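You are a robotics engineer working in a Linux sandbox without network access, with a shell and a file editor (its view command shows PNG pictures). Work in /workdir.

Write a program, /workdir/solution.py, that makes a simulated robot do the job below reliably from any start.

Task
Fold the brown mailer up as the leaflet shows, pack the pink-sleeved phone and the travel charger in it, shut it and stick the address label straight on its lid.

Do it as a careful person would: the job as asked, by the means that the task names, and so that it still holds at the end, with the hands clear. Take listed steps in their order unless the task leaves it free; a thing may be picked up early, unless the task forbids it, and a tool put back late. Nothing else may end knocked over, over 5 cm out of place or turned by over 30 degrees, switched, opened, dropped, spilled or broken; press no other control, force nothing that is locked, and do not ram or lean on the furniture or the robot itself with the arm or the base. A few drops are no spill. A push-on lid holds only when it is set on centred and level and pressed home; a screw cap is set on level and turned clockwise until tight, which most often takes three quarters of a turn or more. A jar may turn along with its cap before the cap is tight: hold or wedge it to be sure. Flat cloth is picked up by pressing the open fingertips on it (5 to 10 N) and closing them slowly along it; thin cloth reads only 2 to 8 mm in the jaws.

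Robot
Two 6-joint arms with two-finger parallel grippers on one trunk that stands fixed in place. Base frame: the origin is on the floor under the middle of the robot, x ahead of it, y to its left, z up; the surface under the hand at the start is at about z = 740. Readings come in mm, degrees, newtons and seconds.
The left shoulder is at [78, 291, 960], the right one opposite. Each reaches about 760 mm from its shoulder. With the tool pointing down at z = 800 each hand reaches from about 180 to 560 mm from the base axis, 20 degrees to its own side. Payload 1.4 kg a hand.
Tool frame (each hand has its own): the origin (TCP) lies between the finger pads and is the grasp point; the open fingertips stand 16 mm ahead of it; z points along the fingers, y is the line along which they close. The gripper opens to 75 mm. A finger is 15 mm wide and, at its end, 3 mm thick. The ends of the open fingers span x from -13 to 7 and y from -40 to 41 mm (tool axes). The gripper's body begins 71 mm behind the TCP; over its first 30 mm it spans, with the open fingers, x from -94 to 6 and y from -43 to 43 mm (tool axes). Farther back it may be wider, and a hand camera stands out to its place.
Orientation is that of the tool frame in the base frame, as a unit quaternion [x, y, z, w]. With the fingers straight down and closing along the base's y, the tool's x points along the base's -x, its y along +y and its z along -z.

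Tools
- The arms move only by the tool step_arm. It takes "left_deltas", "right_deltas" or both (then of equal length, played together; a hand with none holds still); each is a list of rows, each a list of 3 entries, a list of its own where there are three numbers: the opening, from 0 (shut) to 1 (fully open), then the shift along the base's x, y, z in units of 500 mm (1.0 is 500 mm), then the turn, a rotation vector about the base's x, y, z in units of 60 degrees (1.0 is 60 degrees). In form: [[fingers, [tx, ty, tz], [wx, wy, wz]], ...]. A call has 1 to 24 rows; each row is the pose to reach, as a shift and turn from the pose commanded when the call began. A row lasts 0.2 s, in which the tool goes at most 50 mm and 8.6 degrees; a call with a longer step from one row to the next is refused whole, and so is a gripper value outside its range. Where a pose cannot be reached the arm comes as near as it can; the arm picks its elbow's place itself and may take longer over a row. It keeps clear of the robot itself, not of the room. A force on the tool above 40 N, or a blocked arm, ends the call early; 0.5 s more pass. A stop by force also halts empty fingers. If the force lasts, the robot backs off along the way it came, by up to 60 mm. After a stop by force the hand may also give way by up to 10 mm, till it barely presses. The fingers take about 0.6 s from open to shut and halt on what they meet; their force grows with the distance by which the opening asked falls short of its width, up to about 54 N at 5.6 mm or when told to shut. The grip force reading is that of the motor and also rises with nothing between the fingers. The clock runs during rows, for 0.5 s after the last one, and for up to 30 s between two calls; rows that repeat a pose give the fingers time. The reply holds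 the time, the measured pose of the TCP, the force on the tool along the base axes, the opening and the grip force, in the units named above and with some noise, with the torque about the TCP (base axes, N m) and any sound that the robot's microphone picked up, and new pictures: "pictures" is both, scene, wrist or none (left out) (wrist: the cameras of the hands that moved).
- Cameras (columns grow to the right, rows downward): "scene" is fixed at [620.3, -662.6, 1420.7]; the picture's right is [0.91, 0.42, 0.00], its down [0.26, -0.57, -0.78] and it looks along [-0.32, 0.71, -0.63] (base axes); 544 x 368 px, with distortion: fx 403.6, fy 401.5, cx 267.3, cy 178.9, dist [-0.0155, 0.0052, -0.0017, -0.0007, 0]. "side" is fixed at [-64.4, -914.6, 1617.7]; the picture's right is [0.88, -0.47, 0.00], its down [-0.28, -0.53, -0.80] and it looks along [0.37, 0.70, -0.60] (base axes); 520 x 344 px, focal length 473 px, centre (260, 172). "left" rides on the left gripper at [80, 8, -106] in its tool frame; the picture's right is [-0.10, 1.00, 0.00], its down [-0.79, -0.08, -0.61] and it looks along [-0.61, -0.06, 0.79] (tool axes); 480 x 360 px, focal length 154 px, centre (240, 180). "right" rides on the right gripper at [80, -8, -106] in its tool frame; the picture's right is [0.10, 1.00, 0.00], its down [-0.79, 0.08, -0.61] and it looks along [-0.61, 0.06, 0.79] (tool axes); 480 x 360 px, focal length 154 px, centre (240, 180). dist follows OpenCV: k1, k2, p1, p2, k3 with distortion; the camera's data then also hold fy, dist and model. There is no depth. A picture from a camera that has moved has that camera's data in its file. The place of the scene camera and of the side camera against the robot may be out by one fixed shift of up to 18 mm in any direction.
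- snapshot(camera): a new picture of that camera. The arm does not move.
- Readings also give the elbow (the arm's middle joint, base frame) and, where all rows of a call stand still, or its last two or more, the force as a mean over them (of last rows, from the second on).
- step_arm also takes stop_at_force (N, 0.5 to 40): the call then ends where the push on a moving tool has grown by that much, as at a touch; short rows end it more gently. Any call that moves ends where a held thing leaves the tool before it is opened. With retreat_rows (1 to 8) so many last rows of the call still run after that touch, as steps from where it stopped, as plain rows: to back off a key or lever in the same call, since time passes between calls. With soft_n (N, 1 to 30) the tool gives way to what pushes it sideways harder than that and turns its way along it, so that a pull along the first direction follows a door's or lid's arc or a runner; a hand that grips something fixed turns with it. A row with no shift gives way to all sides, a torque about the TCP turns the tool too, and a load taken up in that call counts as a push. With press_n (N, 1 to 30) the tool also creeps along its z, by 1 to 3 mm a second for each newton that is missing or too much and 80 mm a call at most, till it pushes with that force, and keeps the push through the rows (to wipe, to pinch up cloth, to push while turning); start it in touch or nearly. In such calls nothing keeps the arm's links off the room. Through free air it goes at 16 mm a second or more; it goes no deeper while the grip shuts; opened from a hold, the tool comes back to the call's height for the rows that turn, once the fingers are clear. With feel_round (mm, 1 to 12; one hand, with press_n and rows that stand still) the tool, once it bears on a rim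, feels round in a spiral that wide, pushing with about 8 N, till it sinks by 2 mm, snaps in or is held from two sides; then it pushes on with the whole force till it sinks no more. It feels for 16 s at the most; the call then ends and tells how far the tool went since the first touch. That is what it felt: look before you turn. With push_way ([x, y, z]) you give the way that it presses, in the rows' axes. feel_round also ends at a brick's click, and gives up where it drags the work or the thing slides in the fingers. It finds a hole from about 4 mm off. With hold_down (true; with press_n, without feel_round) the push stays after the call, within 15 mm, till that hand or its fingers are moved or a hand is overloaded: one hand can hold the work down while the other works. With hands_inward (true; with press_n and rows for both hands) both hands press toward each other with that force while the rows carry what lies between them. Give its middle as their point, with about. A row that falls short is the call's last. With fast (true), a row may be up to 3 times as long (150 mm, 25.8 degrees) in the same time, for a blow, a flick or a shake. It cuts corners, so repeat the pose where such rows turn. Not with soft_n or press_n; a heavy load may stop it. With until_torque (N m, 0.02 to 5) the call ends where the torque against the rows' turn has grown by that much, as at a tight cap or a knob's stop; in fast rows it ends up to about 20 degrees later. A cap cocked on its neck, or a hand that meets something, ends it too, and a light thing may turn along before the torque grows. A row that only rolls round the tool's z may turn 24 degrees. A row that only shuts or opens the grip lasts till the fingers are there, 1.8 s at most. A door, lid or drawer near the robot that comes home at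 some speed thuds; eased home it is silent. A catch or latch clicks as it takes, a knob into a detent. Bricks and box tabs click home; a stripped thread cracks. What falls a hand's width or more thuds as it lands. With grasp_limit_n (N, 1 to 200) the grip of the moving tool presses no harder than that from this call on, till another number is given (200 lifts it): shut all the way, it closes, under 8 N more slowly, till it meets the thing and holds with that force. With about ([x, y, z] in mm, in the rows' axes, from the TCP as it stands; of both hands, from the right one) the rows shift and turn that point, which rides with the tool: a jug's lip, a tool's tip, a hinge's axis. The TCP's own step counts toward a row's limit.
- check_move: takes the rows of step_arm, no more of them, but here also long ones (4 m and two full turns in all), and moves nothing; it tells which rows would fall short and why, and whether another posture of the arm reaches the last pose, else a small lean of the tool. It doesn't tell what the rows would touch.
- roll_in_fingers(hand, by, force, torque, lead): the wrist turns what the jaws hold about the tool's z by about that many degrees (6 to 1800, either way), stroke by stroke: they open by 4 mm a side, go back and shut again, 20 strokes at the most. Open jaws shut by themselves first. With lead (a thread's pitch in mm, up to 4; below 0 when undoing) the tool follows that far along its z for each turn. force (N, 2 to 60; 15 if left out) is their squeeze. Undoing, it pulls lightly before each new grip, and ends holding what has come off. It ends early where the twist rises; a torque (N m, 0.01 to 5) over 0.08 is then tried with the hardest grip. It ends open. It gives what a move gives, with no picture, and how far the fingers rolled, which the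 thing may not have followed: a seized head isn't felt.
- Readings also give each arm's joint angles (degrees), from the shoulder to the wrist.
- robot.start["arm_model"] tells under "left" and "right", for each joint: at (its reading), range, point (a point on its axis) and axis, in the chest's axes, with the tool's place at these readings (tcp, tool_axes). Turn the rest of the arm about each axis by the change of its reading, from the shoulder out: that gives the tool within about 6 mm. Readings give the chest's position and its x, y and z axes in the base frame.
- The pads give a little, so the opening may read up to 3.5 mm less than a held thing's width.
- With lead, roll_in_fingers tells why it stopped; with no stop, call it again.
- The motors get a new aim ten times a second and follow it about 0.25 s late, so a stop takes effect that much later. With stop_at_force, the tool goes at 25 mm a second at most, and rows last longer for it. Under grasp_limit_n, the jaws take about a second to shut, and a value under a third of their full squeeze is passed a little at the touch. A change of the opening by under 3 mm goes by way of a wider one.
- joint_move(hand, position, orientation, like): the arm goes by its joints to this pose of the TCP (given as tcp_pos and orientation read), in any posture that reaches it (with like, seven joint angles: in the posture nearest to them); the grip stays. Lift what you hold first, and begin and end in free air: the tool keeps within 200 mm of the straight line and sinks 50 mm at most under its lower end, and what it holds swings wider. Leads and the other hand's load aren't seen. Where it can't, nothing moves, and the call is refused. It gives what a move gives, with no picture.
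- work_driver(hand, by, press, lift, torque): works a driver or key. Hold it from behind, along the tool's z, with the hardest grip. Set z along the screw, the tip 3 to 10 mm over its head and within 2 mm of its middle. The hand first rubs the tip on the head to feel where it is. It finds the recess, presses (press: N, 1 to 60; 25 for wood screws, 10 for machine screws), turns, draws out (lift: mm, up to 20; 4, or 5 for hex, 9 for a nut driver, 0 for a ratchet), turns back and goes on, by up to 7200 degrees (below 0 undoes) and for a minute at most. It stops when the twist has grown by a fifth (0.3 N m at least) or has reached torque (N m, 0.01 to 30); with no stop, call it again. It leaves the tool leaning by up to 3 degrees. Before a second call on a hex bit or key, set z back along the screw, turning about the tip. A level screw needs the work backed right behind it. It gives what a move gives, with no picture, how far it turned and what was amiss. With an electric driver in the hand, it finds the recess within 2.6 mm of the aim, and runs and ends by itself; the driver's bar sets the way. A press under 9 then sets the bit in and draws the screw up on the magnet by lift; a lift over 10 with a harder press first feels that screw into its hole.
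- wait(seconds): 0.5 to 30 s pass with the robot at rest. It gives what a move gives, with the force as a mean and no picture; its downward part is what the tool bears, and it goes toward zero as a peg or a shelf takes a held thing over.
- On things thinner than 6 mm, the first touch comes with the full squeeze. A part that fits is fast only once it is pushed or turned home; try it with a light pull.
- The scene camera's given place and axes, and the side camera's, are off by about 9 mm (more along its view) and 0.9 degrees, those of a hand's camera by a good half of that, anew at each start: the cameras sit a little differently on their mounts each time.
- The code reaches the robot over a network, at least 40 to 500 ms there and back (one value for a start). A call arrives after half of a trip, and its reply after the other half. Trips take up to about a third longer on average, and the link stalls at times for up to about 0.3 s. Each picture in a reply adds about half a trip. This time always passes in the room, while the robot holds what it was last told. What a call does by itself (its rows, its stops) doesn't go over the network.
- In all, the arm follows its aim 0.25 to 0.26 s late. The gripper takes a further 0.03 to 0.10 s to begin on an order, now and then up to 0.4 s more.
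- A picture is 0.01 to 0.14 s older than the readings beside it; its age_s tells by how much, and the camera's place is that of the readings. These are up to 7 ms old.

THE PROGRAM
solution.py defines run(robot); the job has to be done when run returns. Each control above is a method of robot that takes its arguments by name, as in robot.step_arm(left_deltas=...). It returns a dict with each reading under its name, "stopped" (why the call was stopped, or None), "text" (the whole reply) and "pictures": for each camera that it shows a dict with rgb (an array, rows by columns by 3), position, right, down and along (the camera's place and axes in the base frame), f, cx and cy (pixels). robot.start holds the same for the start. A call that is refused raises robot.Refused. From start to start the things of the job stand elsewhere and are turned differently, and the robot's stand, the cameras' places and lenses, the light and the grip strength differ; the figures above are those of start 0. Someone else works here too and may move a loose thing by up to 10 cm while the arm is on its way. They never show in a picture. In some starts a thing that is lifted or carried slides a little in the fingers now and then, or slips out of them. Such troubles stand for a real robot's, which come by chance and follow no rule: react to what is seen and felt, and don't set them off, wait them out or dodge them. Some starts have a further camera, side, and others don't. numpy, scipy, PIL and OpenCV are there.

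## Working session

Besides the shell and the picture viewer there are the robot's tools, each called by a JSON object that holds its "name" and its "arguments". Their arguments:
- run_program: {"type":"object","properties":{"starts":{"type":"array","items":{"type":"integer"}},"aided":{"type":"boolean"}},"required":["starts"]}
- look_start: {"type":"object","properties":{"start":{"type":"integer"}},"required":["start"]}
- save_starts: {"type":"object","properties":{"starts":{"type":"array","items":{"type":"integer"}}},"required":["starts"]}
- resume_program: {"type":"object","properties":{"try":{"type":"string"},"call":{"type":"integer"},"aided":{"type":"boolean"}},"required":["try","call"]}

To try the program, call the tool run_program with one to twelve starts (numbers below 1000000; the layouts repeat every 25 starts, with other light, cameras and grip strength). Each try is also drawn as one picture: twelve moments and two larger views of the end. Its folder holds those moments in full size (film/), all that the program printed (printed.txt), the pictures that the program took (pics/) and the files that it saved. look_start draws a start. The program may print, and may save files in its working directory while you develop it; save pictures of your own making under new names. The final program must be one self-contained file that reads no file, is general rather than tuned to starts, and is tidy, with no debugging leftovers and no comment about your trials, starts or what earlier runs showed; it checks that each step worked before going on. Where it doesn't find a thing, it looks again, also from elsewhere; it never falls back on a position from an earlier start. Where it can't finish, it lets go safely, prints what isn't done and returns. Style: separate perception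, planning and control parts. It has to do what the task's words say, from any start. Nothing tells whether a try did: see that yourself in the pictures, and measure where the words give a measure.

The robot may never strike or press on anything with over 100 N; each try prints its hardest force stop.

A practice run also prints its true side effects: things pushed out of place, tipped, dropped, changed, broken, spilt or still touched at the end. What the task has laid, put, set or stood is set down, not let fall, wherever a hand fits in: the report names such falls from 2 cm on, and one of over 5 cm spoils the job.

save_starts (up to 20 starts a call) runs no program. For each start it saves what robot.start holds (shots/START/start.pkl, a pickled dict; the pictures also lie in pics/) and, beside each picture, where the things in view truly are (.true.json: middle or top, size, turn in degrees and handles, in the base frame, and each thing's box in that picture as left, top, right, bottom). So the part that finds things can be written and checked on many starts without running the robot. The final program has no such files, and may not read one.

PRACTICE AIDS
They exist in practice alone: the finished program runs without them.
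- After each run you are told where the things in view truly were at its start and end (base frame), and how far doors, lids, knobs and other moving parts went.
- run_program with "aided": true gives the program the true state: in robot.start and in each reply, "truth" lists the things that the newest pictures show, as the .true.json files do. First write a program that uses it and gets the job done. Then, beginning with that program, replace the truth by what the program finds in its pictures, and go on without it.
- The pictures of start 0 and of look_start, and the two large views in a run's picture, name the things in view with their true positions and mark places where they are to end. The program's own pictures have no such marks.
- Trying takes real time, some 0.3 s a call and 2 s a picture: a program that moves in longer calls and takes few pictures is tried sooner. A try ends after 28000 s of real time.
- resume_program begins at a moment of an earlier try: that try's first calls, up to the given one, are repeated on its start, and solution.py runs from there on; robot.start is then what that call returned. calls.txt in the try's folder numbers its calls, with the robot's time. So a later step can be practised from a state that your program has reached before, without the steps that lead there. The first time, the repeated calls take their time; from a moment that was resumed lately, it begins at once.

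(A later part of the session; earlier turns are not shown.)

View /workdir/v/ends94.png

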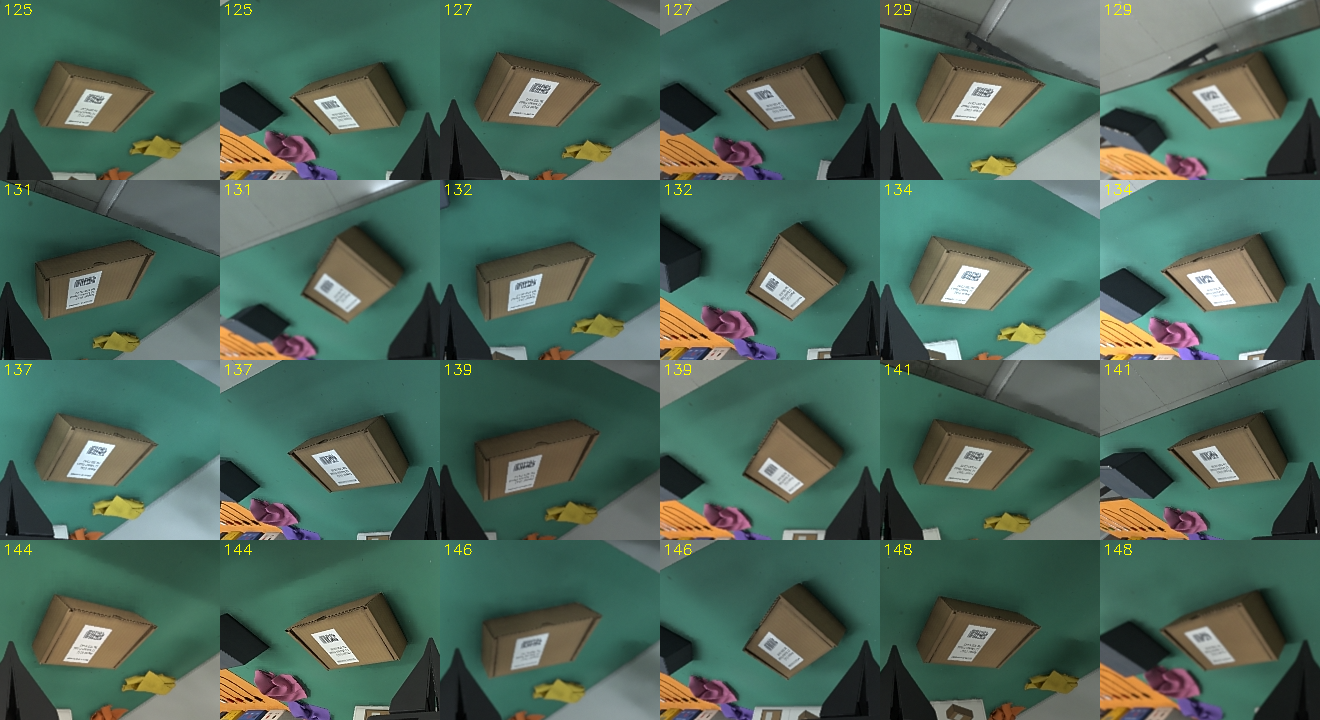

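View /workdir/v/packed94.png

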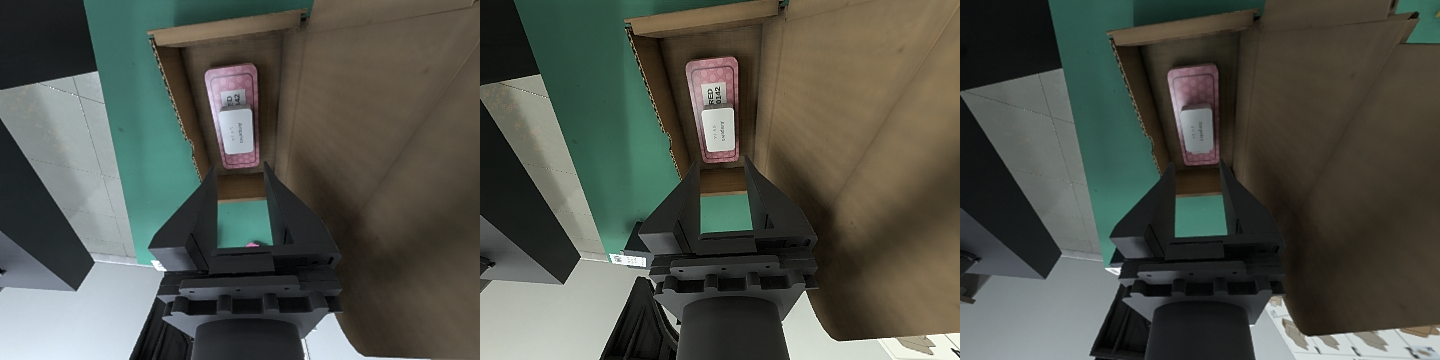

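{"name": "run_program", "arguments": {"starts": [126,128,130,133,135,136,138,140,142,143,145,147]}}

```text
start 126: the program ran to its end; ended at 1207 s after 536 calls; force stops 0; side effects: none; picture: runs/095_start126/film.png
truly, at the start (base frame, mm): brown mailer middle [433.0, -201.0, 741.0], turned -59.0 degrees; pink-sleeved phone middle [493.0, 304.0, 748.0], turned 91.0 degrees; brown mailer inside top [436.0, -199.0, 743.0], turned -59.0 degrees; travel charger middle [511.0, 95.0, 749.0], turned 175.0 degrees; address label middle [301.0, -481.0, 815.0], turned -80.0 degrees; brown mailer front wall middle [360.0, -246.0, 741.0], turned to 0.0 degrees (shut 90.0, open 0.0); brown mailer left front ear middle [299.0, -143.0, 741.0], turned to -0.0 degrees (shut 90.0, open 0.0); brown mailer right front ear middle [423.0, -347.0, 741.0], turned to -0.0 degrees (shut 90.0, open 0.0); brown mailer left outer wall middle [366.0, -92.0, 741.0], turned to -0.0 degrees (shut 90.0, open 0.0); brown mailer right outer wall middle [499.0, -310.0, 741.0], turned to -0.0 degrees (shut 90.0, open 0.0); label feeder middle [343.0, -474.0, 777.0], turned -80.0 degrees; brown mailer left wall top middle [350.0, -65.0, 741.0], turned to 0.0 degrees (shut 90.0, open 0.0); brown mailer back wall middle [506.0, -157.0, 741.0], turned to -0.0 degrees (shut 90.0, open 0.0); brown mailer right wall top middle [516.0, -338.0, 741.0], turned to 0.0 degrees (shut 90.0, open 0.0); brown mailer left inner wall middle [333.0, -37.0, 741.0], turned to 0.0 degrees (shut 90.0, open 0.0); brown mailer right inner wall middle [532.0, -365.0, 741.0], turned to 0.0 degrees (shut 90.0, open 0.0)
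truly, at the end (base frame, mm): brown mailer middle [403.0, 20.0, 741.0], turned -62.0 degrees; pink-sleeved phone middle [401.0, 19.0, 751.0], turned 118.0 degrees; brown mailer inside top [406.0, 22.0, 743.0], turned -62.0 degrees; travel charger middle [398.0, 22.0, 769.0], turned 119.0 degrees; address label middle [410.0, -2.0, 799.0], turned -62.0 degrees; brown mailer left wall top middle [357.0, 104.0, 800.0], turned to 84.2 degrees (shut 90.0, open 0.0); brown mailer left back ear middle [384.0, 119.0, 769.0], turned to 89.5 degrees (shut 90.0, open 0.0); brown mailer left outer wall middle [356.0, 107.0, 771.0], turned to 89.5 degrees (shut 90.0, open 0.0); brown mailer left inner wall middle [359.0, 101.0, 772.0], turned to 95.1 degrees (shut 90.0, open 0.0); brown mailer left lid wing middle [362.0, 97.0, 776.0], turned to 91.0 degrees (shut 90.0, open 0.0); brown mailer right wall top middle [448.0, -63.0, 800.0], turned to 85.2 degrees (shut 90.0, open 0.0); brown mailer left front ear middle [329.0, 89.0, 770.0], turned to 89.5 degrees (shut 90.0, open 0.0); brown mailer right outer wall middle [450.0, -66.0, 771.0], turned to 89.5 degrees (shut 90.0, open 0.0); brown mailer right lid wing middle [444.0, -55.0, 776.0], turned to 91.8 degrees (shut 90.0, open 0.0); brown mailer right inner wall middle [446.0, -60.0, 772.0], turned to 94.1 degrees (shut 90.0, open 0.0); brown mailer front wall middle [352.0, -7.0, 770.0], turned to 89.0 degrees (shut 90.0, open 0.0)
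truly, parts that move: brown mailer front wall turns from 90 (shut) to 0 (open) degrees: 0 at the start, 0 to 154.1 on the way, 89 at the end; brown mailer left front ear turns from 90 (shut) to 0 (open) degrees: -0 at the start, -54.8 to 172 on the way, 89.5 at the end; brown mailer right front ear turns from 90 (shut) to 0 (open) degrees: -0 at the start, -54.9 to 172 on the way, 89.5 at the end; brown mailer left outer wall turns from 90 (shut) to 0 (open) degrees: -0 at the start, -0.2 to 90.4 on the way, 89.5 at the end; brown mailer right outer wall turns from 90 (shut) to 0 (open) degrees: -0 at the start, -4.4 to 90.5 on the way, 89.5 at the end; brown mailer left wall top turns from 90 (shut) to 0 (open) degrees: 0 at the start, 0 to 98.1 on the way, 84.2 at the end; brown mailer back wall turns from 90 (shut) to 0 (open) degrees: -0 at the start, -0 to 150.5 on the way, 91.3 at the end; brown mailer right wall top turns from 90 (shut) to 0 (open) degrees: 0 at the start, 0 to 98.7 on the way, 85.2 at the end
The mailer is folded, packed, shut and labelled.

start 128: the program ran to its end; ended at 1104 s after 535 calls; force stops 0; side effects: none; picture: runs/095_start128/film.png
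truly, at the start (base frame, mm): brown mailer middle [405.0, 33.0, 741.0], turned -97.0 degrees; pink-sleeved phone middle [470.0, 474.0, 748.0], turned -42.0 degrees; brown mailer inside top [409.0, 33.0, 743.0], turned -97.0 degrees; travel charger middle [377.0, 301.0, 749.0], turned -147.0 degrees; address label middle [386.0, -332.0, 815.0], turned -116.0 degrees; brown mailer left front ear middle [336.0, 162.0, 741.0], turned to -0.0 degrees (shut 90.0, open 0.0); brown mailer left inner wall middle [428.0, 224.0, 741.0], turned to 0.0 degrees (shut 90.0, open 0.0); brown mailer left wall top middle [424.0, 192.0, 741.0], turned to 0.0 degrees (shut 90.0, open 0.0); brown mailer left outer wall middle [420.0, 160.0, 741.0], turned to -0.0 degrees (shut 90.0, open 0.0); brown mailer right front ear middle [307.0, -76.0, 741.0], turned to -0.0 degrees (shut 90.0, open 0.0); brown mailer right outer wall middle [390.0, -93.0, 741.0], turned to -0.0 degrees (shut 90.0, open 0.0); brown mailer front wall middle [320.0, 44.0, 741.0], turned to 0.0 degrees (shut 90.0, open 0.0); brown mailer right wall top middle [386.0, -125.0, 741.0], turned to 0.0 degrees (shut 90.0, open 0.0); brown mailer right inner wall middle [382.0, -157.0, 741.0], turned to 0.0 degrees (shut 90.0, open 0.0); brown mailer left back ear middle [503.0, 142.0, 741.0], turned to 0.0 degrees (shut 90.0, open 0.0); brown mailer right back ear middle [474.0, -96.0, 741.0], turned to 0.0 degrees (shut 90.0, open 0.0)
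truly, at the end (base frame, mm): brown mailer middle [408.0, 19.0, 741.0], turned -88.0 degrees; pink-sleeved phone middle [405.0, 25.0, 751.0], turned -89.0 degrees; brown mailer inside top [412.0, 19.0, 743.0], turned -88.0 degrees; address label middle [411.0, 1.0, 799.0], turned -89.0 degrees; brown mailer right wall top middle [411.0, -76.0, 800.0], turned to 85.3 degrees (shut 90.0, open 0.0); brown mailer left wall top middle [405.0, 114.0, 800.0], turned to 84.6 degrees (shut 90.0, open 0.0); brown mailer right front ear middle [378.0, -77.0, 770.0], turned to 89.5 degrees (shut 90.0, open 0.0); brown mailer right outer wall middle [411.0, -79.0, 771.0], turned to 89.5 degrees (shut 90.0, open 0.0); brown mailer left outer wall middle [405.0, 118.0, 771.0], turned to 89.5 degrees (shut 90.0, open 0.0); brown mailer left front ear middle [373.0, 113.0, 770.0], turned to 89.5 degrees (shut 90.0, open 0.0); brown mailer right inner wall middle [410.0, -72.0, 772.0], turned to 94.0 degrees (shut 90.0, open 0.0); brown mailer right lid wing middle [411.0, -67.0, 776.0], turned to 91.4 degrees (shut 90.0, open 0.0); brown mailer left inner wall middle [405.0, 111.0, 772.0], turned to 94.7 degrees (shut 90.0, open 0.0); brown mailer left lid wing middle [406.0, 106.0, 776.0], turned to 90.7 degrees (shut 90.0, open 0.0); brown mailer left back ear middle [436.0, 115.0, 769.0], turned to 89.5 degrees (shut 90.0, open 0.0); brown mailer right back ear middle [442.0, -75.0, 769.0], turned to 89.5 degrees (shut 90.0, open 0.0)
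truly, parts that move: brown mailer left front ear turns from 90 (shut) to 0 (open) degrees: -0 at the start, -72.5 to 172 on the way, 89.5 at the end; brown mailer left inner wall turns from 90 (shut) to 0 (open) degrees: 0 at the start, 0 to 110.3 on the way, 94.7 at the end; brown mailer left wall top turns from 90 (shut) to 0 (open) degrees: 0 at the start, 0 to 97.5 on the way, 84.6 at the end; brown mailer left outer wall turns from 90 (shut) to 0 (open) degrees: -0 at the start, -0.2 to 90.4 on the way, 89.5 at the end; brown mailer right front ear turns from 90 (shut) to 0 (open) degrees: -0 at the start, -72.5 to 172 on the way, 89.5 at the end; brown mailer right outer wall turns from 90 (shut) to 0 (open) degrees: -0 at the start, -5.7 to 90.4 on the way, 89.5 at the end; brown mailer front wall turns from 90 (shut) to 0 (open) degrees: 0 at the start, 0 to 159.5 on the way, 89 at the end; brown mailer right wall top turns from 90 (shut) to 0 (open) degrees: 0 at the start, 0 to 97.7 on the way, 85.3 at the end
trying again: the finger did not stay on the flap's edge
The mailer is folded, packed, shut and labelled.

start 130: the program ran to its end; ended at 1191 s after 586 calls; force stops 1, the hardest at 40 N; side effects: none; picture: runs/095_start130/film.png
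truly, at the start (base frame, mm): brown mailer middle [424.0, 85.0, 741.0], turned -90.0 degrees; pink-sleeved phone middle [377.0, 398.0, 748.0], turned -102.0 degrees; brown mailer inside top [428.0, 85.0, 743.0], turned -90.0 degrees; travel charger middle [531.0, 326.0, 749.0], turned -129.0 degrees; address label middle [438.0, -289.0, 815.0], turned -64.0 degrees; brown mailer right front ear middle [340.0, -34.0, 741.0], turned to -0.0 degrees (shut 90.0, open 0.0); brown mailer front wall middle [339.0, 85.0, 741.0], turned to -0.0 degrees (shut 90.0, open 0.0); brown mailer right outer wall middle [424.0, -42.0, 741.0], turned to -0.0 degrees (shut 90.0, open 0.0); brown mailer right wall top middle [424.0, -75.0, 741.0], turned to 0.0 degrees (shut 90.0, open 0.0); brown mailer right inner wall middle [424.0, -106.0, 741.0], turned to 0.0 degrees (shut 90.0, open 0.0); brown mailer right back ear middle [508.0, -35.0, 741.0], turned to 0.0 degrees (shut 90.0, open 0.0); brown mailer left front ear middle [341.0, 205.0, 741.0], turned to -0.0 degrees (shut 90.0, open 0.0); brown mailer back wall middle [510.0, 85.0, 741.0], turned to -0.0 degrees (shut 90.0, open 0.0); brown mailer left outer wall middle [425.0, 213.0, 741.0], turned to -0.0 degrees (shut 90.0, open 0.0); label feeder middle [476.0, -270.0, 777.0], turned -64.0 degrees; brown mailer left wall top middle [425.0, 245.0, 741.0], turned to 0.0 degrees (shut 90.0, open 0.0)
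truly, at the end (base frame, mm): brown mailer middle [420.0, 22.0, 741.0], turned -65.0 degrees; brown mailer inside top [424.0, 23.0, 743.0], turned -65.0 degrees; travel charger middle [417.0, 24.0, 769.0], turned 114.0 degrees; address label middle [428.0, 1.0, 799.0], turned -65.0 degrees; brown mailer left wall top middle [381.0, 108.0, 800.0], turned to 84.9 degrees (shut 90.0, open 0.0); brown mailer left back ear middle [409.0, 121.0, 769.0], turned to 89.5 degrees (shut 90.0, open 0.0); label feeder middle [476.0, -270.0, 777.0], turned -64.0 degrees; brown mailer right wall top middle [460.0, -65.0, 800.0], turned to 84.6 degrees (shut 90.0, open 0.0); brown mailer left outer wall middle [380.0, 111.0, 771.0], turned to 89.5 degrees (shut 90.0, open 0.0); brown mailer right front ear middle [431.0, -78.0, 770.0], turned to 89.5 degrees (shut 90.0, open 0.0); brown mailer left inner wall middle [383.0, 105.0, 772.0], turned to 94.3 degrees (shut 90.0, open 0.0); brown mailer left lid wing middle [385.0, 100.0, 776.0], turned to 91.9 degrees (shut 90.0, open 0.0); brown mailer left front ear middle [352.0, 95.0, 770.0], turned to 89.5 degrees (shut 90.0, open 0.0); brown mailer right outer wall middle [461.0, -68.0, 771.0], turned to 89.5 degrees (shut 90.0, open 0.0); brown mailer right lid wing middle [457.0, -57.0, 776.0], turned to 90.2 degrees (shut 90.0, open 0.0); brown mailer right inner wall middle [458.0, -62.0, 772.0], turned to 94.7 degrees (shut 90.0, open 0.0)
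truly, parts that move: brown mailer right front ear turns from 90 (shut) to 0 (open) degrees: -0 at the start, -69.9 to 172 on the way, 89.5 at the end; brown mailer front wall turns from 90 (shut) to 0 (open) degrees: -0 at the start, -0.2 to 158.7 on the way, 89 at the end; brown mailer right outer wall turns from 90 (shut) to 0 (open) degrees: -0 at the start, -5.5 to 90.4 on the way, 89.5 at the end; brown mailer right wall top turns from 90 (shut) to 0 (open) degrees: 0 at the start, 0 to 97.3 on the way, 84.6 at the end; brown mailer right inner wall turns from 90 (shut) to 0 (open) degrees: 0 at the start, 0 to 110.2 on the way, 94.7 at the end; brown mailer right back ear turns from 90 (shut) to 0 (open) degrees: 0 at the start, -33.9 to 172 on the way, 89.5 at the end; brown mailer left front ear turns from 90 (shut) to 0 (open) degrees: -0 at the start, -69.9 to 171.7 on the way, 89.5 at the end; brown mailer back wall turns from 90 (shut) to 0 (open) degrees: -0 at the start, -0 to 150.4 on the way, 91.3 at the end
trying again: the charger is not in the fingers
trying again: stopped in row 14 (left hand): the force on the tool passed its limit at 40 N (the readings are from after the stop); the commanded pose is now the measured one
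The mailer is folded, packed, shut and labelled.

start 133: the program ran to its end; ended at 1223 s after 535 calls; force stops 0; side effects: none; picture: runs/095_start133/film.png
truly, at the start (base frame, mm): brown mailer middle [450.0, -41.0, 741.0], turned -64.0 degrees; pink-sleeved phone middle [418.0, 342.0, 748.0], turned -82.0 degrees; brown mailer inside top [454.0, -39.0, 743.0], turned -64.0 degrees; travel charger middle [527.0, 249.0, 749.0], turned -69.0 degrees; address label middle [467.0, -341.0, 815.0], turned -82.0 degrees; label feeder middle [510.0, -335.0, 777.0], turned -82.0 degrees; brown mailer right front ear middle [428.0, -186.0, 741.0], turned to -0.0 degrees (shut 90.0, open 0.0); brown mailer right inner wall middle [536.0, -213.0, 741.0], turned to 0.0 degrees (shut 90.0, open 0.0); brown mailer left inner wall middle [365.0, 131.0, 741.0], turned to 0.0 degrees (shut 90.0, open 0.0); brown mailer right wall top middle [522.0, -184.0, 741.0], turned to 0.0 degrees (shut 90.0, open 0.0)
truly, at the end (base frame, mm): brown mailer middle [415.0, 17.0, 741.0], turned -90.0 degrees; pink-sleeved phone middle [411.0, 22.0, 751.0], turned -90.0 degrees; brown mailer inside top [419.0, 17.0, 743.0], turned -90.0 degrees; travel charger middle [413.0, 17.0, 769.0], turned -89.0 degrees; address label middle [417.0, -3.0, 799.0], turned -90.0 degrees; brown mailer left wall top middle [414.0, 112.0, 800.0], turned to 84.8 degrees (shut 90.0, open 0.0); brown mailer right wall top middle [415.0, -78.0, 800.0], turned to 85.3 degrees (shut 90.0, open 0.0); brown mailer left front ear middle [382.0, 112.0, 770.0], turned to 89.5 degrees (shut 90.0, open 0.0); brown mailer left outer wall middle [414.0, 115.0, 771.0], turned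 to 89.5 degrees (shut 90.0, open 0.0); brown mailer right outer wall middle [415.0, -82.0, 771.0], turned to 89.5 degrees (shut 90.0, open 0.0); brown mailer left inner wall middle [414.0, 108.0, 772.0], turned to 94.5 degrees (shut 90.0, open 0.0); brown mailer left lid wing middle [414.0, 103.0, 776.0], turned to 91.6 degrees (shut 90.0, open 0.0); brown mailer right inner wall middle [415.0, -75.0, 772.0], turned to 93.9 degrees (shut 90.0, open 0.0); brown mailer right lid wing middle [416.0, -70.0, 776.0], turned to 91.6 degrees (shut 90.0, open 0.0); brown mailer left back ear middle [445.0, 112.0, 769.0], turned to 89.5 degrees (shut 90.0, open 0.0); brown mailer right back ear middle [446.0, -78.0, 769.0], turned to 89.5 degrees (shut 90.0, open 0.0)
truly, parts that move: brown mailer right front ear turns from 90 (shut) to 0 (open) degrees: -0 at the start, -50.1 to 172 on the way, 89.5 at the end; brown mailer right inner wall turns from 90 (shut) to 0 (open) degrees: 0 at the start, 0 to 110.9 on the way, 93.9 at the end; brown mailer left inner wall turns from 90 (shut) to 0 (open) degrees: 0 at the start, 0 to 110.7 on the way, 94.5 at the end; brown mailer right wall top turns from 90 (shut) to 0 (open) degrees: 0 at the start, 0 to 98.1 on the way, 85.3 at the end; brown mailer left wall top turns from 90 (shut) to 0 (open) degrees: 0 at the start, 0 to 98.5 on the way, 84.8 at the end; brown mailer front wall turns from 90 (shut) to 0 (open) degrees: 0 at the start, -0.1 to 152.8 on the way, 88 at the end; brown mailer left outer wall turns from 90 (shut) to 0 (open) degrees: -0 at the start, -0.2 to 90.4 on the way, 89.5 at the end; brown mailer left back ear turns from 90 (shut) to 0 (open) degrees: 0 at the start, -41.5 to 172 on the way, 89.5 at the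 end
The mailer is folded, packed, shut and labelled.

start 135: the program ran to its end; ended at 1060 s after 517 calls; force stops 0; side effects: none; picture: runs/095_start135/film.png
truly, at the start (base frame, mm): brown mailer middle [480.0, -20.0, 741.0], turned -150.0 degrees; pink-sleeved phone middle [393.0, 413.0, 748.0], turned -150.0 degrees; brown mailer inside top [482.0, -23.0, 743.0], turned -150.0 degrees; travel charger middle [509.0, 223.0, 749.0], turned -32.0 degrees; address label middle [356.0, -456.0, 815.0], turned -62.0 degrees; brown mailer right inner wall middle [315.0, -117.0, 741.0], turned to 0.0 degrees (shut 90.0, open 0.0); brown mailer right wall top middle [343.0, -101.0, 741.0], turned to 0.0 degrees (shut 90.0, open 0.0); brown mailer right outer wall middle [370.0, -84.0, 741.0], turned to -0.0 degrees (shut 90.0, open 0.0); brown mailer right back ear middle [420.0, -153.0, 741.0], turned to 0.0 degrees (shut 90.0, open 0.0); brown mailer front wall middle [437.0, 54.0, 741.0], turned to 0.0 degrees (shut 90.0, open 0.0); brown mailer right front ear middle [334.0, -8.0, 741.0], turned to -0.0 degrees (shut 90.0, open 0.0); brown mailer left front ear middle [541.0, 114.0, 741.0], turned to -0.0 degrees (shut 90.0, open 0.0); brown mailer right lid wing middle [473.0, -221.0, 741.0], turned to 0.0 degrees (shut 90.0, open 0.0); brown mailer back wall middle [524.0, -94.0, 741.0], turned to -0.0 degrees (shut 90.0, open 0.0); yellow screen cloth middle [584.0, 371.0, 760.0]; brown mailer left outer wall middle [590.0, 45.0, 741.0], turned to -0.0 degrees (shut 90.0, open 0.0)
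truly, at the end (base frame, mm): brown mailer middle [407.0, 27.0, 741.0], turned -65.0 degrees; pink-sleeved phone middle [404.0, 29.0, 751.0], turned 115.0 degrees; address label middle [411.0, 6.0, 799.0], turned -65.0 degrees; brown mailer left wall top middle [367.0, 113.0, 800.0], turned to 83.0 degrees (shut 90.0, open 0.0); brown mailer left back ear middle [395.0, 126.0, 769.0], turned to 89.5 degrees (shut 90.0, open 0.0); brown mailer left outer wall middle [366.0, 116.0, 771.0], turned to 89.6 degrees (shut 90.0, open 0.0); brown mailer right wall top middle [447.0, -60.0, 800.0], turned to 84.0 degrees (shut 90.0, open 0.0); brown mailer right front ear middle [418.0, -73.0, 770.0], turned to 89.5 degrees (shut 90.0, open 0.0); brown mailer left inner wall middle [369.0, 110.0, 772.0], turned to 96.2 degrees (shut 90.0, open 0.0); brown mailer left lid wing middle [371.0, 106.0, 776.0], turned to 90.4 degrees (shut 90.0, open 0.0); brown mailer right outer wall middle [448.0, -63.0, 771.0], turned to 89.5 degrees (shut 90.0, open 0.0); brown mailer right lid wing middle [443.0, -52.0, 776.0], turned to 90.8 degrees (shut 90.0, open 0.0); brown mailer right inner wall middle [445.0, -56.0, 772.0], turned to 95.3 degrees (shut 90.0, open 0.0); brown mailer right back ear middle [475.0, -47.0, 769.0], turned to 89.5 degrees (shut 90.0, open 0.0); brown mailer front wall middle [355.0, 3.0, 770.0], turned to 89.0 degrees (shut 90.0, open 0.0); brown mailer tuck flap middle [358.0, 4.0, 769.0], turned to 88.5 degrees (shut 90.0, open 0.0)
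truly, parts that move: brown mailer right inner wall turns from 90 (shut) to 0 (open) degrees: 0 at the start, 0 to 111.9 on the way, 95.3 at the end; brown mailer right wall top turns from 90 (shut) to 0 (open) degrees: 0 at the start, 0 to 91.5 on the way, 84 at the end; brown mailer right outer wall turns from 90 (shut) to 0 (open) degrees: -0 at the start, -5.1 to 90.4 on the way, 89.5 at the end; brown mailer right back ear turns from 90 (shut) to 0 (open) degrees: 0 at the start, -36.7 to 171.7 on the way, 89.5 at the end; brown mailer front wall turns from 90 (shut) to 0 (open) degrees: 0 at the start, -0.1 to 151.8 on the way, 89 at the end; brown mailer right front ear turns from 90 (shut) to 0 (open) degrees: -0 at the start, -46.7 to 172 on the way, 89.5 at the end; brown mailer left front ear turns from 90 (shut) to 0 (open) degrees: -0 at the start, -46.5 to 172 on the way, 89.5 at the end; brown mailer right lid wing turns from 90 (shut) to 0 (open) degrees: 0 at the start, -0.4 to 172 on the way, 90.8 at the end
The mailer is folded, packed, shut and labelled.

start 136: the program ran to its end; ended at 1220 s after 581 calls; force stops 0; side effects: none; picture: runs/095_start136/film.png
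truly, at the start (base frame, mm): brown mailer middle [477.0, 48.0, 741.0], turned -54.0 degrees; pink-sleeved phone middle [429.0, 484.0, 748.0], turned -128.0 degrees; brown mailer inside top [481.0, 50.0, 743.0], turned -54.0 degrees; travel charger middle [437.0, 301.0, 749.0], turned 4.0 degrees; address label middle [438.0, -191.0, 815.0], turned -117.0 degrees; brown mailer left inner wall middle [364.0, 202.0, 741.0], turned to 0.0 degrees (shut 90.0, open 0.0); brown mailer left wall top middle [383.0, 176.0, 741.0], turned to 0.0 degrees (shut 90.0, open 0.0); brown mailer left outer wall middle [402.0, 150.0, 741.0], turned to -0.0 degrees (shut 90.0, open 0.0); brown mailer left front ear middle [339.0, 94.0, 741.0], turned to -0.0 degrees (shut 90.0, open 0.0); brown mailer front wall middle [409.0, -3.0, 741.0], turned to 0.0 degrees (shut 90.0, open 0.0); brown mailer left back ear middle [474.0, 194.0, 741.0], turned to 0.0 degrees (shut 90.0, open 0.0); brown mailer right front ear middle [481.0, -99.0, 741.0], turned to -0.0 degrees (shut 90.0, open 0.0); brown mailer left lid wing middle [550.0, 236.0, 741.0], turned to 0.0 degrees (shut 90.0, open 0.0); label feeder middle [476.0, -210.0, 777.0], turned -117.0 degrees; brown mailer back wall middle [546.0, 99.0, 741.0], turned to -0.0 degrees (shut 90.0, open 0.0); brown mailer right outer wall middle [553.0, -55.0, 741.0], turned to -0.0 degrees (shut 90.0, open 0.0)
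truly, at the end (base frame, mm): brown mailer middle [400.0, 20.0, 741.0], turned -88.0 degrees; pink-sleeved phone middle [399.0, 24.0, 751.0], turned 91.0 degrees; travel charger middle [398.0, 24.0, 769.0], turned -89.0 degrees; address label middle [402.0, -1.0, 799.0], turned -88.0 degrees; brown mailer right wall top middle [403.0, -75.0, 800.0], turned to 86.6 degrees (shut 90.0, open 0.0); brown mailer left wall top middle [398.0, 115.0, 800.0], turned to 85.1 degrees (shut 90.0, open 0.0); label feeder middle [476.0, -210.0, 777.0], turned -117.0 degrees; brown mailer right front ear middle [371.0, -76.0, 770.0], turned to 89.5 degrees (shut 90.0, open 0.0); brown mailer right outer wall middle [403.0, -78.0, 771.0], turned to 89.5 degrees (shut 90.0, open 0.0); brown mailer left front ear middle [366.0, 114.0, 770.0], turned to 89.5 degrees (shut 90.0, open 0.0); brown mailer left outer wall middle [398.0, 119.0, 771.0], turned to 89.5 degrees (shut 90.0, open 0.0); brown mailer right inner wall middle [403.0, -71.0, 771.0], turned to 92.7 degrees (shut 90.0, open 0.0); brown mailer left inner wall middle [398.0, 111.0, 772.0], turned to 94.2 degrees (shut 90.0, open 0.0); brown mailer left lid wing middle [398.0, 107.0, 776.0], turned to 90.8 degrees (shut 90.0, open 0.0); brown mailer left back ear middle [429.0, 116.0, 769.0], turned to 89.5 degrees (shut 90.0, open 0.0); brown mailer lid middle [401.0, 20.0, 797.0], turned to 91.1 degrees (shut 90.0, open 0.0)
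truly, parts that move: brown mailer left inner wall turns from 90 (shut) to 0 (open) degrees: 0 at the start, 0 to 111.3 on the way, 94.2 at the end; brown mailer left wall top turns from 90 (shut) to 0 (open) degrees: 0 at the start, 0 to 98.6 on the way, 85.1 at the end; brown mailer left outer wall turns from 90 (shut) to 0 (open) degrees: -0 at the start, -0.2 to 90.4 on the way, 89.5 at the end; brown mailer left front ear turns from 90 (shut) to 0 (open) degrees: -0 at the start, -74.9 to 172 on the way, 89.5 at the end; brown mailer front wall turns from 90 (shut) to 0 (open) degrees: 0 at the start, -0.2 to 160.2 on the way, 88.7 at the end; brown mailer left back ear turns from 90 (shut) to 0 (open) degrees: 0 at the start, -40.6 to 172 on the way, 89.5 at the end; brown mailer right front ear turns from 90 (shut) to 0 (open) degrees: -0 at the start, -74.9 to 172 on the way, 89.5 at the end; brown mailer left lid wing turns from 90 (shut) to 0 (open) degrees: 0 at the start, -1.1 to 172 on the way, 90.8 at the end
trying again: the phone is not in the fingers
The mailer is folded, packed, shut and labelled.

start 138: the program ran to its end; ended at 1284 s after 522 calls; force stops 0; side effects: none; picture: runs/095_start138/film.png
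truly, at the start (base frame, mm): brown mailer middle [458.0, -5.0, 741.0], turned -34.0 degrees; pink-sleeved phone middle [290.0, 374.0, 748.0], turned -107.0 degrees; brown mailer inside top [460.0, -2.0, 743.0], turned -34.0 degrees; travel charger middle [458.0, 419.0, 749.0], turned 136.0 degrees; address label middle [387.0, -311.0, 815.0], turned -65.0 degrees; brown mailer left inner wall middle [299.0, 101.0, 741.0], turned to 0.0 degrees (shut 90.0, open 0.0); brown mailer left wall top middle [325.0, 84.0, 741.0], turned to 0.0 degrees (shut 90.0, open 0.0); brown mailer left front ear middle [311.0, -8.0, 741.0], turned to -0.0 degrees (shut 90.0, open 0.0); brown mailer left outer wall middle [352.0, 66.0, 741.0], turned to -0.0 degrees (shut 90.0, open 0.0); brown mailer left back ear middle [405.0, 131.0, 741.0], turned to 0.0 degrees (shut 90.0, open 0.0); brown mailer front wall middle [410.0, -76.0, 741.0], turned to 0.0 degrees (shut 90.0, open 0.0); brown mailer left lid wing middle [463.0, 196.0, 741.0], turned to 0.0 degrees (shut 90.0, open 0.0); brown mailer back wall middle [506.0, 66.0, 741.0], turned to -0.0 degrees (shut 90.0, open 0.0); label feeder middle [426.0, -293.0, 777.0], turned -65.0 degrees; brown mailer right front ear middle [510.0, -142.0, 741.0], turned to -0.0 degrees (shut 90.0, open 0.0); brown mailer lid middle [552.0, 135.0, 741.0], turned to -0.0 degrees (shut 90.0, open 0.0)
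truly, at the end (base frame, mm): brown mailer middle [412.0, 24.0, 741.0], turned -64.0 degrees; brown mailer inside top [415.0, 26.0, 743.0], turned -64.0 degrees; travel charger middle [408.0, 23.0, 769.0], turned 115.0 degrees; address label middle [425.0, 6.0, 799.0], turned -64.0 degrees; brown mailer left wall top middle [370.0, 110.0, 800.0], turned to 84.3 degrees (shut 90.0, open 0.0); label feeder middle [425.0, -293.0, 777.0], turned -64.0 degrees; brown mailer left back ear middle [398.0, 123.0, 769.0], turned to 89.5 degrees (shut 90.0, open 0.0); brown mailer left outer wall middle [369.0, 113.0, 771.0], turned to 89.5 degrees (shut 90.0, open 0.0); brown mailer right front ear middle [424.0, -76.0, 770.0], turned to 89.5 degrees (shut 90.0, open 0.0); brown mailer right wall top middle [453.0, -62.0, 800.0], turned to 85.3 degrees (shut 90.0, open 0.0); brown mailer left inner wall middle [372.0, 106.0, 772.0], turned to 94.9 degrees (shut 90.0, open 0.0); brown mailer left lid wing middle [375.0, 101.0, 776.0], turned to 92.4 degrees (shut 90.0, open 0.0); brown mailer left front ear middle [342.0, 96.0, 770.0], turned to 89.5 degrees (shut 90.0, open 0.0); brown mailer right outer wall middle [455.0, -65.0, 771.0], turned to 89.5 degrees (shut 90.0, open 0.0); brown mailer right lid wing middle [450.0, -54.0, 776.0], turned to 91.9 degrees (shut 90.0, open 0.0); brown mailer right inner wall middle [452.0, -59.0, 772.0], turned to 93.9 degrees (shut 90.0, open 0.0)
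truly, parts that move: brown mailer left inner wall turns from 90 (shut) to 0 (open) degrees: 0 at the start, 0 to 111.6 on the way, 94.9 at the end; brown mailer left wall top turns from 90 (shut) to 0 (open) degrees: 0 at the start, 0 to 98.7 on the way, 84.3 at the end; brown mailer left front ear turns from 90 (shut) to 0 (open) degrees: -0 at the start, -72 to 172 on the way, 89.5 at the end; brown mailer left outer wall turns from 90 (shut) to 0 (open) degrees: -0 at the start, -0.2 to 90.5 on the way, 89.5 at the end; brown mailer left back ear turns from 90 (shut) to 0 (open) degrees: 0 at the start, -30.7 to 172 on the way, 89.5 at the end; brown mailer front wall turns from 90 (shut) to 0 (open) degrees: 0 at the start, -0.1 to 159.3 on the way, 89 at the end; brown mailer left lid wing turns from 90 (shut) to 0 (open) degrees: 0 at the start, 0 to 172 on the way, 92.4 at the end; brown mailer back wall turns from 90 (shut) to 0 (open) degrees: -0 at the start, -0 to 149.6 on the way, 91.3 at the end
The mailer is folded, packed, shut and labelled.

start 140: the program ran to its end; ended at 1281 s after 546 calls; force stops 0; side effects: none; picture: runs/095_start140/film.png
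truly, at the start (base frame, mm): brown mailer middle [425.0, 5.0, 741.0], turned -84.0 degrees; pink-sleeved phone middle [405.0, 371.0, 748.0], turned -124.0 degrees; brown mailer inside top [429.0, 6.0, 743.0], turned -84.0 degrees; travel charger middle [519.0, 326.0, 749.0], turned -158.0 degrees; address label middle [362.0, -275.0, 815.0], turned -114.0 degrees; brown mailer right front ear middle [355.0, -123.0, 741.0], turned to -0.0 degrees (shut 90.0, open 0.0); brown mailer front wall middle [340.0, -4.0, 741.0], turned to 0.0 degrees (shut 90.0, open 0.0); brown mailer right outer wall middle [439.0, -121.0, 741.0], turned to -0.0 degrees (shut 90.0, open 0.0); brown mailer right wall top middle [443.0, -153.0, 741.0], turned to 0.0 degrees (shut 90.0, open 0.0); brown mailer left front ear middle [328.0, 115.0, 741.0], turned to -0.0 degrees (shut 90.0, open 0.0); brown mailer right inner wall middle [446.0, -185.0, 741.0], turned to 0.0 degrees (shut 90.0, open 0.0); label feeder middle [401.0, -293.0, 777.0], turned -114.0 degrees; brown mailer left outer wall middle [410.0, 132.0, 741.0], turned to -0.0 degrees (shut 90.0, open 0.0); brown mailer right back ear middle [522.0, -104.0, 741.0], turned to 0.0 degrees (shut 90.0, open 0.0); brown mailer back wall middle [510.0, 15.0, 741.0], turned to -0.0 degrees (shut 90.0, open 0.0); brown mailer left wall top middle [407.0, 164.0, 741.0], turned to 0.0 degrees (shut 90.0, open 0.0)
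truly, at the end (base frame, mm): brown mailer middle [412.0, 27.0, 741.0], turned -88.0 degrees; pink-sleeved phone middle [410.0, 24.0, 751.0], turned 91.0 degrees; brown mailer inside top [416.0, 27.0, 743.0], turned -88.0 degrees; travel charger middle [410.0, 34.0, 769.0], turned 91.0 degrees; address label middle [415.0, 4.0, 799.0], turned -89.0 degrees; brown mailer right wall top middle [415.0, -68.0, 800.0], turned to 84.4 degrees (shut 90.0, open 0.0); brown mailer left wall top middle [410.0, 122.0, 800.0], turned to 85.5 degrees (shut 90.0, open 0.0); label feeder middle [401.0, -293.0, 777.0], turned -114.0 degrees; brown mailer right front ear middle [383.0, -69.0, 770.0], turned to 89.5 degrees (shut 90.0, open 0.0); brown mailer left front ear middle [378.0, 121.0, 770.0], turned to 89.5 degrees (shut 90.0, open 0.0); brown mailer right outer wall middle [415.0, -72.0, 771.0], turned to 89.5 degrees (shut 90.0, open 0.0); brown mailer left outer wall middle [410.0, 125.0, 771.0], turned to 89.5 degrees (shut 90.0, open 0.0); brown mailer right inner wall middle [415.0, -65.0, 772.0], turned to 94.9 degrees (shut 90.0, open 0.0); brown mailer right lid wing middle [415.0, -59.0, 776.0], turned to 92.8 degrees (shut 90.0, open 0.0); brown mailer left inner wall middle [410.0, 118.0, 772.0], turned to 93.8 degrees (shut 90.0, open 0.0); brown mailer left lid wing middle [410.0, 113.0, 776.0], turned to 92.2 degrees (shut 90.0, open 0.0)
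truly, parts that move: brown mailer right front ear turns from 90 (shut) to 0 (open) degrees: -0 at the start, -66 to 172 on the way, 89.5 at the end; brown mailer front wall turns from 90 (shut) to 0 (open) degrees: 0 at the start, 0 to 157.5 on the way, 89 at the end; brown mailer right outer wall turns from 90 (shut) to 0 (open) degrees: -0 at the start, -3.1 to 90.4 on the way, 89.5 at the end; brown mailer right wall top turns from 90 (shut) to 0 (open) degrees: 0 at the start, 0 to 98.5 on the way, 84.4 at the end; brown mailer left front ear turns from 90 (shut) to 0 (open) degrees: -0 at the start, -66 to 172 on the way, 89.5 at the end; brown mailer right inner wall turns from 90 (shut) to 0 (open) degrees: 0 at the start, 0 to 111 on the way, 94.9 at the end; brown mailer left outer wall turns from 90 (shut) to 0 (open) degrees: -0 at the start, -0.2 to 90.5 on the way, 89.5 at the end; brown mailer right back ear turns from 90 (shut) to 0 (open) degrees: 0 at the start, -36.5 to 172 on the way, 89.5 at the end
The mailer is folded, packed, shut and labelled.

start 142: the program ran to its end; ended at 1165 s after 531 calls; force stops 0; side effects: none; picture: runs/095_start142/film.png
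truly, at the start (base frame, mm): brown mailer middle [378.0, 92.0, 741.0], turned -89.0 degrees; pink-sleeved phone middle [335.0, 390.0, 748.0], turned 87.0 degrees; brown mailer inside top [382.0, 92.0, 743.0], turned -89.0 degrees; travel charger middle [476.0, 353.0, 749.0], turned 65.0 degrees; address label middle [329.0, -287.0, 815.0], turned -82.0 degrees; brown mailer right front ear middle [296.0, -29.0, 741.0], turned to -0.0 degrees (shut 90.0, open 0.0); brown mailer right outer wall middle [380.0, -36.0, 741.0], turned to -0.0 degrees (shut 90.0, open 0.0); brown mailer right wall top middle [381.0, -68.0, 741.0], turned to 0.0 degrees (shut 90.0, open 0.0); brown mailer right inner wall middle [381.0, -100.0, 741.0], turned to 0.0 degrees (shut 90.0, open 0.0); brown mailer front wall middle [293.0, 90.0, 741.0], turned to -0.0 degrees (shut 90.0, open 0.0); brown mailer left front ear middle [292.0, 210.0, 741.0], turned to -0.0 degrees (shut 90.0, open 0.0); brown mailer right back ear middle [464.0, -27.0, 741.0], turned to 0.0 degrees (shut 90.0, open 0.0); brown mailer left wall top middle [376.0, 252.0, 741.0], turned to 0.0 degrees (shut 90.0, open 0.0); brown mailer left inner wall middle [375.0, 284.0, 741.0], turned to 0.0 degrees (shut 90.0, open 0.0); brown mailer left outer wall middle [376.0, 219.0, 741.0], turned to -0.0 degrees (shut 90.0, open 0.0); label feeder middle [372.0, -280.0, 777.0], turned -82.0 degrees
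truly, at the end (base frame, mm): brown mailer middle [390.0, 16.0, 741.0], turned -90.0 degrees; pink-sleeved phone middle [390.0, 15.0, 751.0], turned 91.0 degrees; travel charger middle [390.0, 19.0, 769.0], turned 90.0 degrees; address label middle [391.0, -3.0, 799.0], turned -89.0 degrees; label feeder middle [372.0, -280.0, 777.0], turned -82.0 degrees; brown mailer left wall top middle [390.0, 111.0, 800.0], turned to 84.0 degrees (shut 90.0, open 0.0); brown mailer right wall top middle [390.0, -79.0, 800.0], turned to 86.5 degrees (shut 90.0, open 0.0); brown mailer left front ear middle [357.0, 111.0, 770.0], turned to 89.5 degrees (shut 90.0, open 0.0); brown mailer left outer wall middle [390.0, 114.0, 771.0], turned to 89.5 degrees (shut 90.0, open 0.0); brown mailer right outer wall middle [390.0, -83.0, 771.0], turned to 89.5 degrees (shut 90.0, open 0.0); brown mailer left inner wall middle [390.0, 107.0, 772.0], turned to 95.3 degrees (shut 90.0, open 0.0); brown mailer right lid wing middle [390.0, -71.0, 776.0], turned to 90.5 degrees (shut 90.0, open 0.0); brown mailer left lid wing middle [390.0, 102.0, 776.0], turned to 91.3 degrees (shut 90.0, open 0.0); brown mailer right inner wall middle [390.0, -76.0, 771.0], turned to 92.8 degrees (shut 90.0, open 0.0); brown mailer left back ear middle [421.0, 111.0, 769.0], turned to 89.5 degrees (shut 90.0, open 0.0); brown mailer right back ear middle [421.0, -79.0, 769.0], turned to 89.5 degrees (shut 90.0, open 0.0)
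truly, parts that move: brown mailer right front ear turns from 90 (shut) to 0 (open) degrees: -0 at the start, -62.5 to 172 on the way, 89.5 at the end; brown mailer right outer wall turns from 90 (shut) to 0 (open) degrees: -0 at the start, -5.6 to 90.5 on the way, 89.5 at the end; brown mailer right wall top turns from 90 (shut) to 0 (open) degrees: 0 at the start, 0 to 98.1 on the way, 86.5 at the end; brown mailer right inner wall turns from 90 (shut) to 0 (open) degrees: 0 at the start, 0 to 109.4 on the way, 92.8 at the end; brown mailer front wall turns from 90 (shut) to 0 (open) degrees: -0 at the start, -0 to 156.5 on the way, 88.5 at the end; brown mailer left front ear turns from 90 (shut) to 0 (open) degrees: -0 at the start, -62.5 to 172 on the way, 89.5 at the end; brown mailer right back ear turns from 90 (shut) to 0 (open) degrees: 0 at the start, -35.6 to 172 on the way, 89.5 at the end; brown mailer left wall top turns from 90 (shut) to 0 (open) degrees: 0 at the start, 0 to 96 on the way, 84 at the end
The mailer is folded, packed, shut and labelled.

start 143: the program ran to its end; ended at 1078 s after 528 calls; force stops 0; side effects: none; picture: runs/095_start143/film.png
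truly, at the start (base frame, mm): brown mailer middle [475.0, -107.0, 741.0], turned -48.0 degrees; pink-sleeved phone middle [353.0, 182.0, 748.0], turned 115.0 degrees; brown mailer inside top [478.0, -104.0, 743.0], turned -48.0 degrees; travel charger middle [462.0, 147.0, 749.0], turned 81.0 degrees; address label middle [402.0, -392.0, 815.0], turned -121.0 degrees; brown mailer left inner wall middle [347.0, 36.0, 741.0], turned to 0.0 degrees (shut 90.0, open 0.0); brown mailer front wall middle [411.0, -163.0, 741.0], turned to 0.0 degrees (shut 90.0, open 0.0); brown mailer left wall top middle [368.0, 13.0, 741.0], turned to 0.0 degrees (shut 90.0, open 0.0); brown mailer left outer wall middle [390.0, -12.0, 741.0], turned to -0.0 degrees (shut 90.0, open 0.0); brown mailer left front ear middle [332.0, -73.0, 741.0], turned to -0.0 degrees (shut 90.0, open 0.0); brown mailer left back ear middle [458.0, 39.0, 741.0], turned to 0.0 degrees (shut 90.0, open 0.0); brown mailer right front ear middle [492.0, -252.0, 741.0], turned to -0.0 degrees (shut 90.0, open 0.0); brown mailer left lid wing middle [530.0, 87.0, 741.0], turned to 0.0 degrees (shut 90.0, open 0.0); label feeder middle [439.0, -414.0, 777.0], turned -121.0 degrees; brown mailer right outer wall middle [560.0, -202.0, 741.0], turned to -0.0 degrees (shut 90.0, open 0.0); brown mailer right wall top middle [581.0, -226.0, 741.0], turned to 0.0 degrees (shut 90.0, open 0.0)
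truly, at the end (base frame, mm): brown mailer middle [393.0, 20.0, 741.0], turned -88.0 degrees; pink-sleeved phone middle [389.0, 23.0, 751.0], turned 92.0 degrees; address label middle [395.0, 3.0, 799.0], turned -88.0 degrees; brown mailer right wall top middle [396.0, -75.0, 800.0], turned to 84.5 degrees (shut 90.0, open 0.0); brown mailer left wall top middle [389.0, 115.0, 800.0], turned to 84.4 degrees (shut 90.0, open 0.0); brown mailer right front ear middle [364.0, -77.0, 770.0], turned to 89.5 degrees (shut 90.0, open 0.0); brown mailer right outer wall middle [397.0, -79.0, 771.0], turned to 89.5 degrees (shut 90.0, open 0.0); brown mailer left outer wall middle [389.0, 118.0, 771.0], turned to 89.5 degrees (shut 90.0, open 0.0); brown mailer left front ear middle [356.0, 113.0, 770.0], turned to 89.5 degrees (shut 90.0, open 0.0); brown mailer right inner wall middle [396.0, -72.0, 772.0], turned to 94.7 degrees (shut 90.0, open 0.0); brown mailer right lid wing middle [396.0, -67.0, 776.0], turned to 91.4 degrees (shut 90.0, open 0.0); brown mailer left inner wall middle [389.0, 111.0, 772.0], turned to 94.9 degrees (shut 90.0, open 0.0); brown mailer left lid wing middle [389.0, 106.0, 776.0], turned to 90.9 degrees (shut 90.0, open 0.0); brown mailer left back ear middle [420.0, 116.0, 769.0], turned to 89.5 degrees (shut 90.0, open 0.0); brown mailer right back ear middle [427.0, -74.0, 769.0], turned to 89.5 degrees (shut 90.0, open 0.0); brown mailer lid middle [393.0, 20.0, 797.0], turned to 91.1 degrees (shut 90.0, open 0.0)
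truly, parts that move: brown mailer left inner wall turns from 90 (shut) to 0 (open) degrees: 0 at the start, 0 to 110.2 on the way, 94.9 at the end; brown mailer front wall turns from 90 (shut) to 0 (open) degrees: 0 at the start, 0 to 158.3 on the way, 88.3 at the end; brown mailer left wall top turns from 90 (shut) to 0 (open) degrees: 0 at the start, 0 to 98 on the way, 84.4 at the end; brown mailer left outer wall turns from 90 (shut) to 0 (open) degrees: -0 at the start, -0.2 to 90.4 on the way, 89.5 at the end; brown mailer left front ear turns from 90 (shut) to 0 (open) degrees: -0 at the start, -68.3 to 172 on the way, 89.5 at the end; brown mailer left back ear turns from 90 (shut) to 0 (open) degrees: 0 at the start, -30.6 to 172 on the way, 89.5 at the end; brown mailer right front ear turns from 90 (shut) to 0 (open) degrees: -0 at the start, -68.3 to 172 on the way, 89.5 at the end; brown mailer left lid wing turns from 90 (shut) to 0 (open) degrees: 0 at the start, 0 to 172 on the way, 90.9 at the end
The mailer is folded, packed, shut and labelled.

start 145: the program ran to its end; ended at 1051 s after 502 calls; force stops 0; side effects: none; picture: runs/095_start145/film.png
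truly, at the start (base frame, mm): brown mailer middle [459.0, -73.0, 741.0], turned -74.0 degrees; pink-sleeved phone middle [631.0, 177.0, 748.0], turned 47.0 degrees; brown mailer inside top [463.0, -72.0, 743.0], turned -74.0 degrees; travel charger middle [497.0, 285.0, 749.0], turned -159.0 degrees; address label middle [415.0, -405.0, 815.0], turned -89.0 degrees; brown mailer right front ear middle [412.0, -211.0, 741.0], turned to -0.0 degrees (shut 90.0, open 0.0); brown mailer front wall middle [377.0, -97.0, 741.0], turned to 0.0 degrees (shut 90.0, open 0.0); brown mailer right outer wall middle [495.0, -195.0, 741.0], turned to -0.0 degrees (shut 90.0, open 0.0); brown mailer right wall top middle [504.0, -226.0, 741.0], turned to 0.0 degrees (shut 90.0, open 0.0); brown mailer right inner wall middle [513.0, -257.0, 741.0], turned to 0.0 degrees (shut 90.0, open 0.0); brown mailer left front ear middle [345.0, 19.0, 741.0], turned to -0.0 degrees (shut 90.0, open 0.0); label feeder middle [458.0, -404.0, 777.0], turned -89.0 degrees; brown mailer left inner wall middle [406.0, 111.0, 741.0], turned to 0.0 degrees (shut 90.0, open 0.0); brown mailer left wall top middle [415.0, 81.0, 741.0], turned to 0.0 degrees (shut 90.0, open 0.0); brown mailer left outer wall middle [424.0, 50.0, 741.0], turned to -0.0 degrees (shut 90.0, open 0.0); brown mailer right back ear middle [574.0, -164.0, 741.0], turned to 0.0 degrees (shut 90.0, open 0.0)
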